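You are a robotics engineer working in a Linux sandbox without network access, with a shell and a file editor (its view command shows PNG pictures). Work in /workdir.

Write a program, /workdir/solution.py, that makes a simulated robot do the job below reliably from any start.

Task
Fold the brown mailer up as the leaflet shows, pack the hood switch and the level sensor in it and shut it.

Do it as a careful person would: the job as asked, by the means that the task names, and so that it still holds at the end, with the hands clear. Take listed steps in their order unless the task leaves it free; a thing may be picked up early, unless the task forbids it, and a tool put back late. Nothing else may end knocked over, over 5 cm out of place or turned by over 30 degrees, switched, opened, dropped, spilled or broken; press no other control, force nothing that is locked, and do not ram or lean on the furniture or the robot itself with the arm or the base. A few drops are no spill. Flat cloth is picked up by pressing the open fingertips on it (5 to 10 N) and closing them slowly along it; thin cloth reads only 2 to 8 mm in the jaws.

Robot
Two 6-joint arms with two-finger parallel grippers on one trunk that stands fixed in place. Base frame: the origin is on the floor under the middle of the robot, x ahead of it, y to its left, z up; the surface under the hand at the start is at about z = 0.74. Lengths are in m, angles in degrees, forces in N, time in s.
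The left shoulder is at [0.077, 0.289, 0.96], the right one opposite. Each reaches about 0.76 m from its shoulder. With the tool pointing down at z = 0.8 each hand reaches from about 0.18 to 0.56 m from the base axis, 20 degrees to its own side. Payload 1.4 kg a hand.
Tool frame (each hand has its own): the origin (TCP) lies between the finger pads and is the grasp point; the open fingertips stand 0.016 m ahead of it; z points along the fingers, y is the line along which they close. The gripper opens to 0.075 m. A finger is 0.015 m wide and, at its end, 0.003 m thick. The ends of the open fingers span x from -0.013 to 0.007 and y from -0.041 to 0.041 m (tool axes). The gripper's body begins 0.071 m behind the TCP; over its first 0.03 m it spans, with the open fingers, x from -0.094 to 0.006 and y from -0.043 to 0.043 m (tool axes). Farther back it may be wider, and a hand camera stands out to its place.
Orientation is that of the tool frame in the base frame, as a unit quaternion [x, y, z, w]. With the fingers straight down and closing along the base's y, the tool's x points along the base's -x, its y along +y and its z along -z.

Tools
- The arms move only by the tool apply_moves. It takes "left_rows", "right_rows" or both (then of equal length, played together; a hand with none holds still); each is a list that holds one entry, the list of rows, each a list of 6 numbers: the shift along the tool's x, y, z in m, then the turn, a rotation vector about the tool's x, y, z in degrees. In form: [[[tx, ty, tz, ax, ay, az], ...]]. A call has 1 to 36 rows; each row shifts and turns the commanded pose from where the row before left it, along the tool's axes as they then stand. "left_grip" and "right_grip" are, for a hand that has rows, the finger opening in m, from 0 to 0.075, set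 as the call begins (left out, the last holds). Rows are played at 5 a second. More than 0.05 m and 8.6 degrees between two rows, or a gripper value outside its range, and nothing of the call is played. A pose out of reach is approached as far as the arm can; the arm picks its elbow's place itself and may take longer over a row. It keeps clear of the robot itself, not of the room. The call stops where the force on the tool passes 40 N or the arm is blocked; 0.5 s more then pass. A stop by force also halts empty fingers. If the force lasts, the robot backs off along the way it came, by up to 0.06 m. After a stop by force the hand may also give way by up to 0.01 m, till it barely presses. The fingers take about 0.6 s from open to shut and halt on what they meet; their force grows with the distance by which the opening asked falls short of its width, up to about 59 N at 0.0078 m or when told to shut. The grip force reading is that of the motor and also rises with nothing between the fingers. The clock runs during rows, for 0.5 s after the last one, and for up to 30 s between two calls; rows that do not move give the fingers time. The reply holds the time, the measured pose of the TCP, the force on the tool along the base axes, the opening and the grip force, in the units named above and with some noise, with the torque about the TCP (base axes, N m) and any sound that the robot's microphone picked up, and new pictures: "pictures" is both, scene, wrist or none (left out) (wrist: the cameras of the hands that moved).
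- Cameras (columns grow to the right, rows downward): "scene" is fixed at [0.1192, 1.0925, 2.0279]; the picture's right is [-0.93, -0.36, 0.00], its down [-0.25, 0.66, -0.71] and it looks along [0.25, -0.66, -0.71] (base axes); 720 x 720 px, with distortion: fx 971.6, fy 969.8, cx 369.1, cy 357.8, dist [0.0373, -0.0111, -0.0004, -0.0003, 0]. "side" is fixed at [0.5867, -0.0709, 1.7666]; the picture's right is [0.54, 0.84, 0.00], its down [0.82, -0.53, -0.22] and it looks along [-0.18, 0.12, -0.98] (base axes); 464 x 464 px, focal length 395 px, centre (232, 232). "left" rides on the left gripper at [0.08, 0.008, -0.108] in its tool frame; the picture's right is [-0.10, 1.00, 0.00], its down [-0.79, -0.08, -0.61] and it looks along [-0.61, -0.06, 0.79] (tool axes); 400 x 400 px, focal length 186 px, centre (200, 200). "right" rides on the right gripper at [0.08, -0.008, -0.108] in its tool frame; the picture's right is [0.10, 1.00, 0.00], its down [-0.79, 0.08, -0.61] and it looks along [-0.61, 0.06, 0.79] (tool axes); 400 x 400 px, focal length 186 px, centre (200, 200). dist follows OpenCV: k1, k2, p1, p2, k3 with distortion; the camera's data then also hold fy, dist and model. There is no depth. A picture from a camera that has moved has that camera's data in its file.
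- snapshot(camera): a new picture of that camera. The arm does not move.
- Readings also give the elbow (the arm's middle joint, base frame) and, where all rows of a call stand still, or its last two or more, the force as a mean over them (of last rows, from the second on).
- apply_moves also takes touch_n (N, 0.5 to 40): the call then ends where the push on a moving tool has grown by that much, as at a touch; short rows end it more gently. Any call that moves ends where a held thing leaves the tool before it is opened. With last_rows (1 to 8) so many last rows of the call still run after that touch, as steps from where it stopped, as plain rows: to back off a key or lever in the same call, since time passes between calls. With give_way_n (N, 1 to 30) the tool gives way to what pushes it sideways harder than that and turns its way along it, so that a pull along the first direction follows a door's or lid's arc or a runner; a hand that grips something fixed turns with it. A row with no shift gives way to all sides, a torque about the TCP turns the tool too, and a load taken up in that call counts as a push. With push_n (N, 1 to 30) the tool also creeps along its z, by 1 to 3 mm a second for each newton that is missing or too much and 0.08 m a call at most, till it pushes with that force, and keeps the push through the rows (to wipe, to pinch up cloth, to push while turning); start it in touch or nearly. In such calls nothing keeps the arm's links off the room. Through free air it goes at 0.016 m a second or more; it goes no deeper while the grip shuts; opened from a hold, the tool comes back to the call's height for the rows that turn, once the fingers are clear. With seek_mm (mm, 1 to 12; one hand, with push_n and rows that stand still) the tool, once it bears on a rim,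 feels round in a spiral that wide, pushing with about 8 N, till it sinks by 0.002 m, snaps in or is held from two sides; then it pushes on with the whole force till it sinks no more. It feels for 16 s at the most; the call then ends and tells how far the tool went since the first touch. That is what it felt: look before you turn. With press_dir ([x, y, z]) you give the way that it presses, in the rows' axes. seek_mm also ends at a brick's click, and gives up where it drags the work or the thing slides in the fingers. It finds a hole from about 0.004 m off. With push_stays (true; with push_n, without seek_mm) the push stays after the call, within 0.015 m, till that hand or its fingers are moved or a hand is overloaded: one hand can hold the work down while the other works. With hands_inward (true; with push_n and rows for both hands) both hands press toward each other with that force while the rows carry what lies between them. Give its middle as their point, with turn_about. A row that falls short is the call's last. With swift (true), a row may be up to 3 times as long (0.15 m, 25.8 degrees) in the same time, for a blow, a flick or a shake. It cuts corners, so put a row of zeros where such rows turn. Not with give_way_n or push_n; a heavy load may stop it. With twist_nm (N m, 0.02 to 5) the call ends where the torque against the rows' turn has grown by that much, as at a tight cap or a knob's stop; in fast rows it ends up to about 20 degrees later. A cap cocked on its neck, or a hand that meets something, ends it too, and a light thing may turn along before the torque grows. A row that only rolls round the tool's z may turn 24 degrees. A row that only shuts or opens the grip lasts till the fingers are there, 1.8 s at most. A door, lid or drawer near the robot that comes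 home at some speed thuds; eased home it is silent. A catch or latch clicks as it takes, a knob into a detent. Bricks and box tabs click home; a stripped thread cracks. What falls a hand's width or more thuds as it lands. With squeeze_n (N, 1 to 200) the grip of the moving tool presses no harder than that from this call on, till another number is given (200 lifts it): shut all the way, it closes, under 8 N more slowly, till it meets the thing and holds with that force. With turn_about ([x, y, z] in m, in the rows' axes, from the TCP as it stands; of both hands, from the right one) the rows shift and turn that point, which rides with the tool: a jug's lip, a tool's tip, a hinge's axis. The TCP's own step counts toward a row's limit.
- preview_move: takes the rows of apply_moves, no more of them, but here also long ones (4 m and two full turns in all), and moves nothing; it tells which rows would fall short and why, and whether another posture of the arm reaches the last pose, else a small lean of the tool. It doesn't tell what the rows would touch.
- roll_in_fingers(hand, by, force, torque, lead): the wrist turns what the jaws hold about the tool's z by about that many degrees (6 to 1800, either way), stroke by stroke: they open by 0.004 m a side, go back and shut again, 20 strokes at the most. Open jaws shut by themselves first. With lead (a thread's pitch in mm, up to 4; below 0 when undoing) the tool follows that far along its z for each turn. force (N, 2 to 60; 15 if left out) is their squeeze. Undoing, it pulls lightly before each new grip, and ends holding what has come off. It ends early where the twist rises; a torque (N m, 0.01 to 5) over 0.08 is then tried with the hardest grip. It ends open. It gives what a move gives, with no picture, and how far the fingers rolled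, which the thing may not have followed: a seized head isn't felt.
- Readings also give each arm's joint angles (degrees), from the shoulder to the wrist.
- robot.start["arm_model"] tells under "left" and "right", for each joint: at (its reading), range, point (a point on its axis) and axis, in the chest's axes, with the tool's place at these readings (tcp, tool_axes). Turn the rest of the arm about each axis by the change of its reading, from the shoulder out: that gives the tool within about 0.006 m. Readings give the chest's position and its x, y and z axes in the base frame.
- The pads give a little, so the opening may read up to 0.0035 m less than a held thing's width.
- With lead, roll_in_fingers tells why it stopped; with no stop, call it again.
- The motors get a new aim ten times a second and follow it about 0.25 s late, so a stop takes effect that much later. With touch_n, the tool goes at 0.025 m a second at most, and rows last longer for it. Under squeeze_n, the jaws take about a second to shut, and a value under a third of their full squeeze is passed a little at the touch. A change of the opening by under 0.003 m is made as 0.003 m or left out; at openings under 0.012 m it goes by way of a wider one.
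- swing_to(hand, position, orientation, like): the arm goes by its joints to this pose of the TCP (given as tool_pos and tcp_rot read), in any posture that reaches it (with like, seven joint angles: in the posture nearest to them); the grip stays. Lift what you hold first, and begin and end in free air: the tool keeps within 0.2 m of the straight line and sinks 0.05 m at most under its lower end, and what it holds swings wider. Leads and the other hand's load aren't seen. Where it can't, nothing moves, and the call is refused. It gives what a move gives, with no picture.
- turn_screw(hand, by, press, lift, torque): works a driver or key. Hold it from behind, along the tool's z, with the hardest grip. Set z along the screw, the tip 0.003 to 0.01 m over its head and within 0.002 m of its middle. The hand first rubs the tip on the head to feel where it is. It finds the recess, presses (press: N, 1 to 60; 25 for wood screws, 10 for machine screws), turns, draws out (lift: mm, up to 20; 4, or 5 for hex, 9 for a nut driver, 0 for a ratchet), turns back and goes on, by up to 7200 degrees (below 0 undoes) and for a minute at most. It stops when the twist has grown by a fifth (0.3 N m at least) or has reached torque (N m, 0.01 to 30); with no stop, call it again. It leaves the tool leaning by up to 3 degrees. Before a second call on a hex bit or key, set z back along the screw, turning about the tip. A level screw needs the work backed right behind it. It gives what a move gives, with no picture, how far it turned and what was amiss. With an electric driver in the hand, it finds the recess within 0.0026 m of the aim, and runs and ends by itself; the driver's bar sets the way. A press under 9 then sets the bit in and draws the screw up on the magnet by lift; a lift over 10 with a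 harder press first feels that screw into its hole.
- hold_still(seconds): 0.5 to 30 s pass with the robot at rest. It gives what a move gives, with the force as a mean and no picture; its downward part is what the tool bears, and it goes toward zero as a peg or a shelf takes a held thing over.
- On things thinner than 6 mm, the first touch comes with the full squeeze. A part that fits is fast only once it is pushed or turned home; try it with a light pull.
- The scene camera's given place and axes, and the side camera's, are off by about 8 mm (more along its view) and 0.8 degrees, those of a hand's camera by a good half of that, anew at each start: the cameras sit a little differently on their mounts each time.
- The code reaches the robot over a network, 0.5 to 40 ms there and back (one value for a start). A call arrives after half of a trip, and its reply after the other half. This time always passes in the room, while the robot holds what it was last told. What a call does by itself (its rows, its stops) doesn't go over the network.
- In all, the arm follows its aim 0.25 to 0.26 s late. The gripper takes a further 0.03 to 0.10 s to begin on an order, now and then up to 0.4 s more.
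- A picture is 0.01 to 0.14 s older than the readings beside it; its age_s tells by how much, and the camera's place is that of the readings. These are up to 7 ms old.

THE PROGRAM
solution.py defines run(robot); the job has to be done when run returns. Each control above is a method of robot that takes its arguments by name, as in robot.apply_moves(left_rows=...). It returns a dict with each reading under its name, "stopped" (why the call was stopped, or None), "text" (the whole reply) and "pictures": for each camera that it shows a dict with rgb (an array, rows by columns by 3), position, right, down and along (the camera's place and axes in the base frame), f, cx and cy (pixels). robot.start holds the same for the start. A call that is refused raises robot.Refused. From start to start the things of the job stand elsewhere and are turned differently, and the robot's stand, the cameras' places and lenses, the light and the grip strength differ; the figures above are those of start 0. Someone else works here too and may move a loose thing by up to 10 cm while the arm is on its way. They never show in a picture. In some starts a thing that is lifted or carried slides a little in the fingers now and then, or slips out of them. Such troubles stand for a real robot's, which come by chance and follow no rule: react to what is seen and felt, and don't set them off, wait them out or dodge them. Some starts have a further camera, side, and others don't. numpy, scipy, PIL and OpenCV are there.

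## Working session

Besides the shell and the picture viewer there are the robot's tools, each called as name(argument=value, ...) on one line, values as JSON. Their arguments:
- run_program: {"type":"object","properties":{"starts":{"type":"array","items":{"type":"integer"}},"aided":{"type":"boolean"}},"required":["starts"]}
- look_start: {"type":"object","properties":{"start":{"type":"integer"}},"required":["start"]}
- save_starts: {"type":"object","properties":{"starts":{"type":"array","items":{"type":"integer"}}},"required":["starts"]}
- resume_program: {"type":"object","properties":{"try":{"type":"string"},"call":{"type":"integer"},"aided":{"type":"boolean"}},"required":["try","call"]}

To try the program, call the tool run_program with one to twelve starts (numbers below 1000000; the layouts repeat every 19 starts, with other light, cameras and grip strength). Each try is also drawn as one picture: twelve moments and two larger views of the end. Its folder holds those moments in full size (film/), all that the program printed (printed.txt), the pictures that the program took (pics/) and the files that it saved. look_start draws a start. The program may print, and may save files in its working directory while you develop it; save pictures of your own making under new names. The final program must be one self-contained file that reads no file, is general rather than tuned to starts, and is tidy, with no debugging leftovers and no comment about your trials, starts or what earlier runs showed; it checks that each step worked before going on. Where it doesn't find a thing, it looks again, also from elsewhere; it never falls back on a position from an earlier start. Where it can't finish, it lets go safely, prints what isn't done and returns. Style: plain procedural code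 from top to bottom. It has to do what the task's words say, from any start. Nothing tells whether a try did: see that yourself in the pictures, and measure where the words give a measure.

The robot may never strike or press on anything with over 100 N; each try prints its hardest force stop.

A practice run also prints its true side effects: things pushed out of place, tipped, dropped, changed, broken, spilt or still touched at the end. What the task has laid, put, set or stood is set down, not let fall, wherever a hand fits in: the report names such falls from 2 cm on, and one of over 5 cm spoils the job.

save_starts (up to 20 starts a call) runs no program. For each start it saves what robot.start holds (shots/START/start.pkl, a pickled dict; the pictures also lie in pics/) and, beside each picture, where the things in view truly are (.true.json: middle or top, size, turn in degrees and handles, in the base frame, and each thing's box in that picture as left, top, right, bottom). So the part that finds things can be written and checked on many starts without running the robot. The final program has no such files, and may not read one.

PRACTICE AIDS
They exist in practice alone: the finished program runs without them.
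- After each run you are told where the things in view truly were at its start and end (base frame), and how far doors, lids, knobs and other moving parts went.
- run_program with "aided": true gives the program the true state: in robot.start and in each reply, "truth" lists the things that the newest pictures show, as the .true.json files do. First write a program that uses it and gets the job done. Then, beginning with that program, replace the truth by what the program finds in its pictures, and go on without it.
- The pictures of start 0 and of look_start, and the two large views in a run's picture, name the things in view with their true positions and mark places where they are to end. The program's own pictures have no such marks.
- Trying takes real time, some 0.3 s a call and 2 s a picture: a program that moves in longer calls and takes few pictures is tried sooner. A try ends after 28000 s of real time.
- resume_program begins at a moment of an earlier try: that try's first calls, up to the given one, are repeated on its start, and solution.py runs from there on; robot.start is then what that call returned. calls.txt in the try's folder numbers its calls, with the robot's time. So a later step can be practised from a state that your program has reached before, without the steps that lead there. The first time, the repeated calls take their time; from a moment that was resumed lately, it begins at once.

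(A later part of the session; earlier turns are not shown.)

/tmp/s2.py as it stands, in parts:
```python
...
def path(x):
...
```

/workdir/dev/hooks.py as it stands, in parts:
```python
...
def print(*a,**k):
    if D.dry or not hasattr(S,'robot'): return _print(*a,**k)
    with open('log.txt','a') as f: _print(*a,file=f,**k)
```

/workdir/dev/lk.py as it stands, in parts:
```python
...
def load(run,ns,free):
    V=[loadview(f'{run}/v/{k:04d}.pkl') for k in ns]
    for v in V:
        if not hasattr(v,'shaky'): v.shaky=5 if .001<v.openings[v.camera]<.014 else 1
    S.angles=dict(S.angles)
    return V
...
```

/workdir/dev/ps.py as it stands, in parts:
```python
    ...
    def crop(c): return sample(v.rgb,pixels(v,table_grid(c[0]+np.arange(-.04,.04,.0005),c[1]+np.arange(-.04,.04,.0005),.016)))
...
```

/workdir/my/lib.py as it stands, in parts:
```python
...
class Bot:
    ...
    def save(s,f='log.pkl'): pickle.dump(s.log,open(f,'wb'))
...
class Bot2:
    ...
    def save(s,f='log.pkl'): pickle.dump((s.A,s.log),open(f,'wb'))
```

View /workdir/grip200.png

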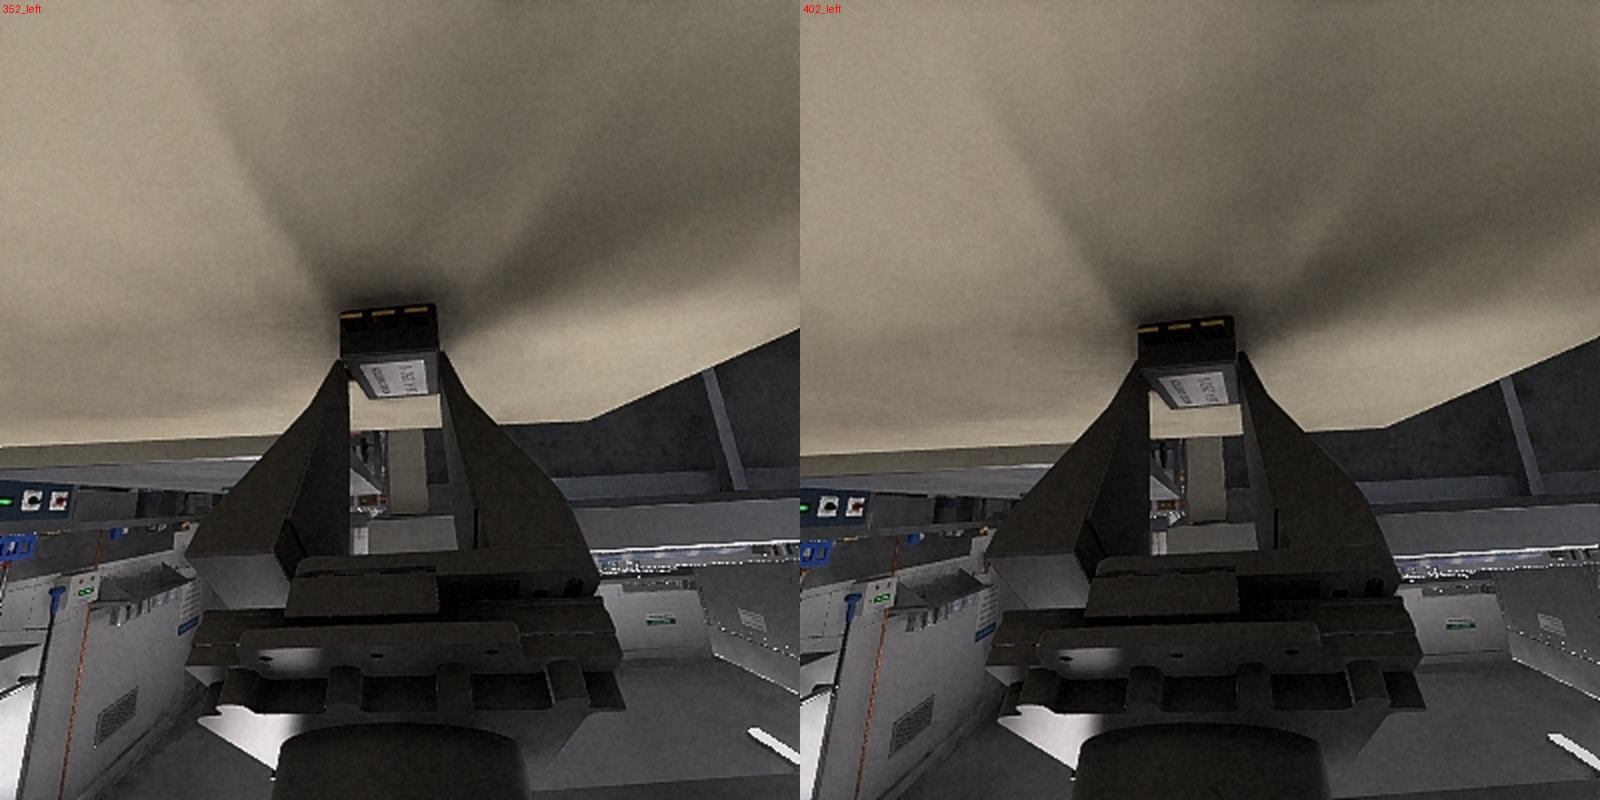

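```bash
cd /workdir && ls -l --time-style=full-iso runs/130_start200/solution.py runs/130_start*/printed.txt runs/130_start200/pics/000_left.png | awk '{print $7,$9}'; grep -n "PACK_LEAN =\|^PARTS\|^TIP\|ANY_LEAN =" -A1 solution.py; sed -n 831,876p solution.py; sed -n 926,930p solution.py; python - <<'E'
import json,glob,os
from PIL import Image,ImageDraw
items=[]
for r in sorted(glob.glob('runs/130_start*')):
    for j in sorted(glob.glob(r+'/pics/*_*.json')):
        if 'true' in j or 'scene' in j or 'side' in j: continue
        c=json.load(open(j))
        if c['position'][2]<0.82 and abs(c['position'][1])>0.25 and c['along'][2]>-0.4:
            items.append(j[:-5])
print(len(items))
cols=7
W=Image.new('RGB',(cols*240,-(-len(items)//cols)*240))
for i,n in enumerate(items):
    im=Image.open(n+'.png').convert('RGB').crop((150,135,250,235)).resize((240,240),Image.LANCZOS).point(lambda v:int(255*(v/255)**0.55))
    ImageDraw.Draw(im).text((3,3),n.split('/')[1][-3:]+' '+os.path.basename(n),fill='red');W.paste(im,(i%cols*240,i//cols*240))
W.save('grips130.png')
E
```

```text
00:00:00.000000000 runs/130_start200/pics/000_left.png
01:17:11.579375977 runs/130_start200/printed.txt
00:36:12.742033542 runs/130_start200/solution.py
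01:14:00.143367903 runs/130_start201/printed.txt
01:21:29.999386877 runs/130_start202/printed.txt
01:16:43.951374812 runs/130_start203/printed.txt
01:15:31.247371745 runs/130_start204/printed.txt
01:14:52.711370120 runs/130_start205/printed.txt
01:14:31.379369220 runs/130_start206/printed.txt
01:16:38.671374589 runs/130_start207/printed.txt
01:16:53.983375235 runs/130_start208/printed.txt
01:17:05.795375733 runs/130_start209/printed.txt
01:14:24.203368917 runs/130_start210/printed.txt
01:15:45.483372346 runs/130_start211/printed.txt
19:TIP = np.array([0.003, 0, 0.016])
20-PALM = np.array([0.006, 0, -0.08])
--
1637:PARTS = {'hood switch': (0.0295, 0), 'level sensor': (0.0464, 28)}
1638:PACK_LEAN = 36
1639:ANY_LEAN = (0, 20, PACK_LEAN)
1640-
def ring(length, width):
    """Points round a rectangle on top of a part."""
    steps, ends = np.linspace(-0.5, 0.5, 7), (-0.5, 0.5)
    return np.vstack([block(steps, ends, (1,)), block(ends, steps[1::2], (1,))]) * [length, width, 0.016]


def spot_part(name, view):
    """How plainly and where the switch's black-framed label or the sensor's blue bar shows."""
    switch, dark = name == 'hood switch', np.float32(view.light < np.median(view.light) - 0.6)
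    layer = view.light if switch else 2.5 * np.minimum(view.hue + 9 * dark, S.brown[view.camera] - 0.4)

    def contrast(tries):
        def level(length, width, caution=0, image=layer):
            values = sample(image, pixels(view, placed(tries, ring(length, width))))
            return values.mean(1) + caution * values.std(1)

        if switch:
            return np.minimum(level(0.029, 0.013, -1), level(0.08, 0.065) + 0.1) - level(0.044, 0.027, 0.6)
        framed = level(0.021, 0.006, 0, view.light) - level(0.034, 0.018, -1, view.light)
        return level(0.034, 0.018) - level(0.021, 0.006) - np.maximum(framed - 0.1, 0)

    grid = table_grid(np.arange(0.12, 0.8, 0.003), np.arange(-0.7, 0.7, 0.003), 0.016)
    places = pixels(view, grid)
    usable = (sample(view.clear, places) > 0.9) & (table_room(grid) > 0.008) & (leaflet_room(grid) > 0)
    seen = sample(layer, places)
    mark = np.float32(np.clip(np.median(np.r_[seen[usable], 0]) - seen - (0.5 if switch else 0.1), 0, 1) * usable)
    mark = cv2.GaussianBlur(mark, (0, 0), 5 if switch else 2) - cv2.GaussianBlur(mark, (0, 0), 12)
    mark *= cv2.erode(np.uint8(usable), np.ones((9, 9))) / np.linalg.norm(grid - view.pose[:3, 3], axis=-1)
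    finds = []
    for _ in range(4):
        p = grid.reshape(-1, 3)[mark.argmax()]
        finds.append(search(contrast, np.r_[p[:2], 0], (0.025, 0.025, 100), 1500))
        mark[np.linalg.norm(grid - p, axis=-1) < 0.05] = -1
    best, plain = max(finds, key=lambda find: find[1])
    return plain, on_table(*best)


def plainest(name, views):
    return max([spot_part(name, develop(view)) for view in views], key=lambda find: find[0])


# ---------------------------------------------------------------- moves in the mailer's frame

def grasp(p, z, y, camera, x=0.0):
    return tool_at(np.array(p), facing(z, y, camera), np.array([x, 0, TIP[2]]))

def eased_down(T):
    """The last of the way down to a pose, slow enough for a soft touch."""
    return [pose(Z * z) @ T for z in (0.012, 0.008, 0.004, 0)]


211
```

View /workdir/grips130.png

```text
read_image /workdir/grips130.png failed: ret.returncode=1, ret.stderr=b'convert: the picture is 1680x7440 pixels; each side may be at most 4096\n'
```

```bash
cd /workdir && cat > dev/grips.py <<'E'
import json,glob,os,sys
from PIL import Image,ImageDraw
items=[]
for r in sorted(sum([glob.glob('runs/%s_start*'%a) for a in sys.argv[2:]],[])):
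    for j in sorted(glob.glob(r+'/pics/*_*.json')):
        if 'true' in j or 'scene' in j or 'side' in j: continue
        c=json.load(open(j))
        if c['position'][2]<0.82 and abs(c['position'][1])>0.25 and c['along'][2]>-0.4 and c['down'][2]>0.9 and c['along'][1]*c['position'][1]>0:
            items.append(j[:-5])
print(len(items))
cols=7
W=Image.new('RGB',(cols*240,-(-len(items)//cols)*240))
for i,n in enumerate(items):
    im=Image.open(n+'.png').convert('RGB').crop((150,135,250,235)).resize((240,240),Image.LANCZOS).point(lambda v:int(255*(v/255)**0.55))
    ImageDraw.Draw(im).text((3,3),n.split('/')[1][-3:]+' '+os.path.basename(n),fill='red');W.paste(im,(i%cols*240,i//cols*240))
W.save(sys.argv[1])
E
python dev/grips.py grips130.png 130
```

```text
15
```

View /workdir/grips130.png

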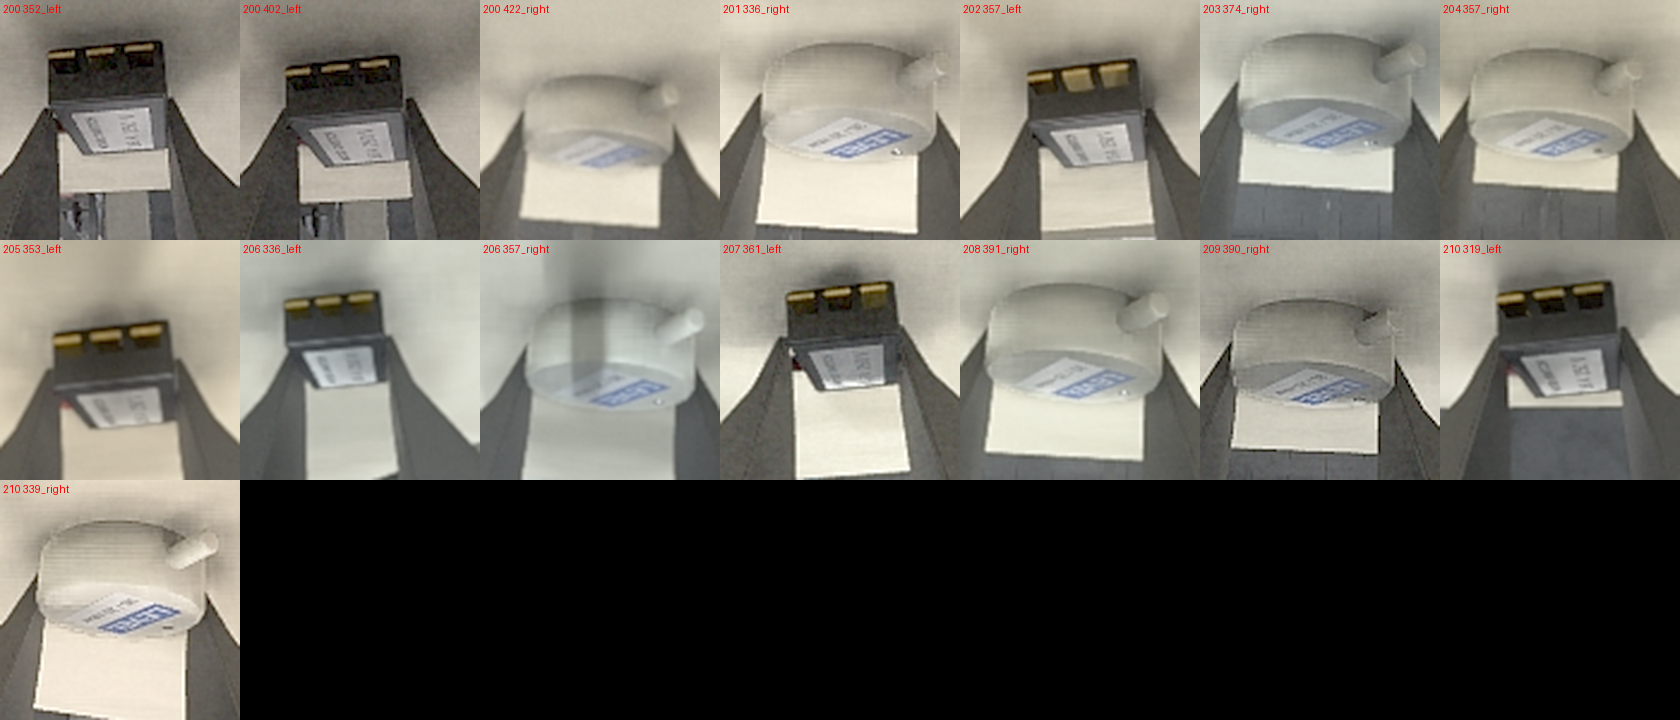

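```bash
cd /workdir && for r in runs/130_start*; do cmp -s solution.py $r/solution.py && echo "$r same: $(tr '\n' '|' < $r/printed.txt)"; done; grep -n "^import\|^from" solution.py; grep -n -i "open(\|pickle\|truth\|imwrite\|imread" solution.py || echo "no file access, no truth"
```

```text
runs/130_start200 same: trying again, since the hood switch is not in the mailer|The mailer is folded, packed and shut.|
runs/130_start201 same: The mailer is folded, packed and shut.|
runs/130_start202 same: trying again, since the hinge "right wing" stands at only 75 degrees|trying again, since the hinge "right wing" stands at only 75 degrees|The mailer is folded, packed and shut.|
runs/130_start203 same: The mailer is folded, packed and shut.|
runs/130_start204 same: The mailer is folded, packed and shut.|
runs/130_start205 same: The mailer is folded, packed and shut.|
runs/130_start206 same: The mailer is folded, packed and shut.|
runs/130_start207 same: trying again, since the hinge "left back ear" stands at only -1 degrees|The mailer is folded, packed and shut.|
runs/130_start208 same: The mailer is folded, packed and shut.|
runs/130_start209 same: trying again, since the hinge "back" stands at only 44 degrees|The mailer is folded, packed and shut.|
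runs/130_start210 same: The mailer is folded, packed and shut.|
runs/130_start211 same: The mailer is folded, packed and shut.|
6:from types import SimpleNamespace
8:import cv2
9:import numpy as np
10:from scipy.linalg import block_diag
11:from scipy.spatial.transform import Rotation
no file access, no truth
```

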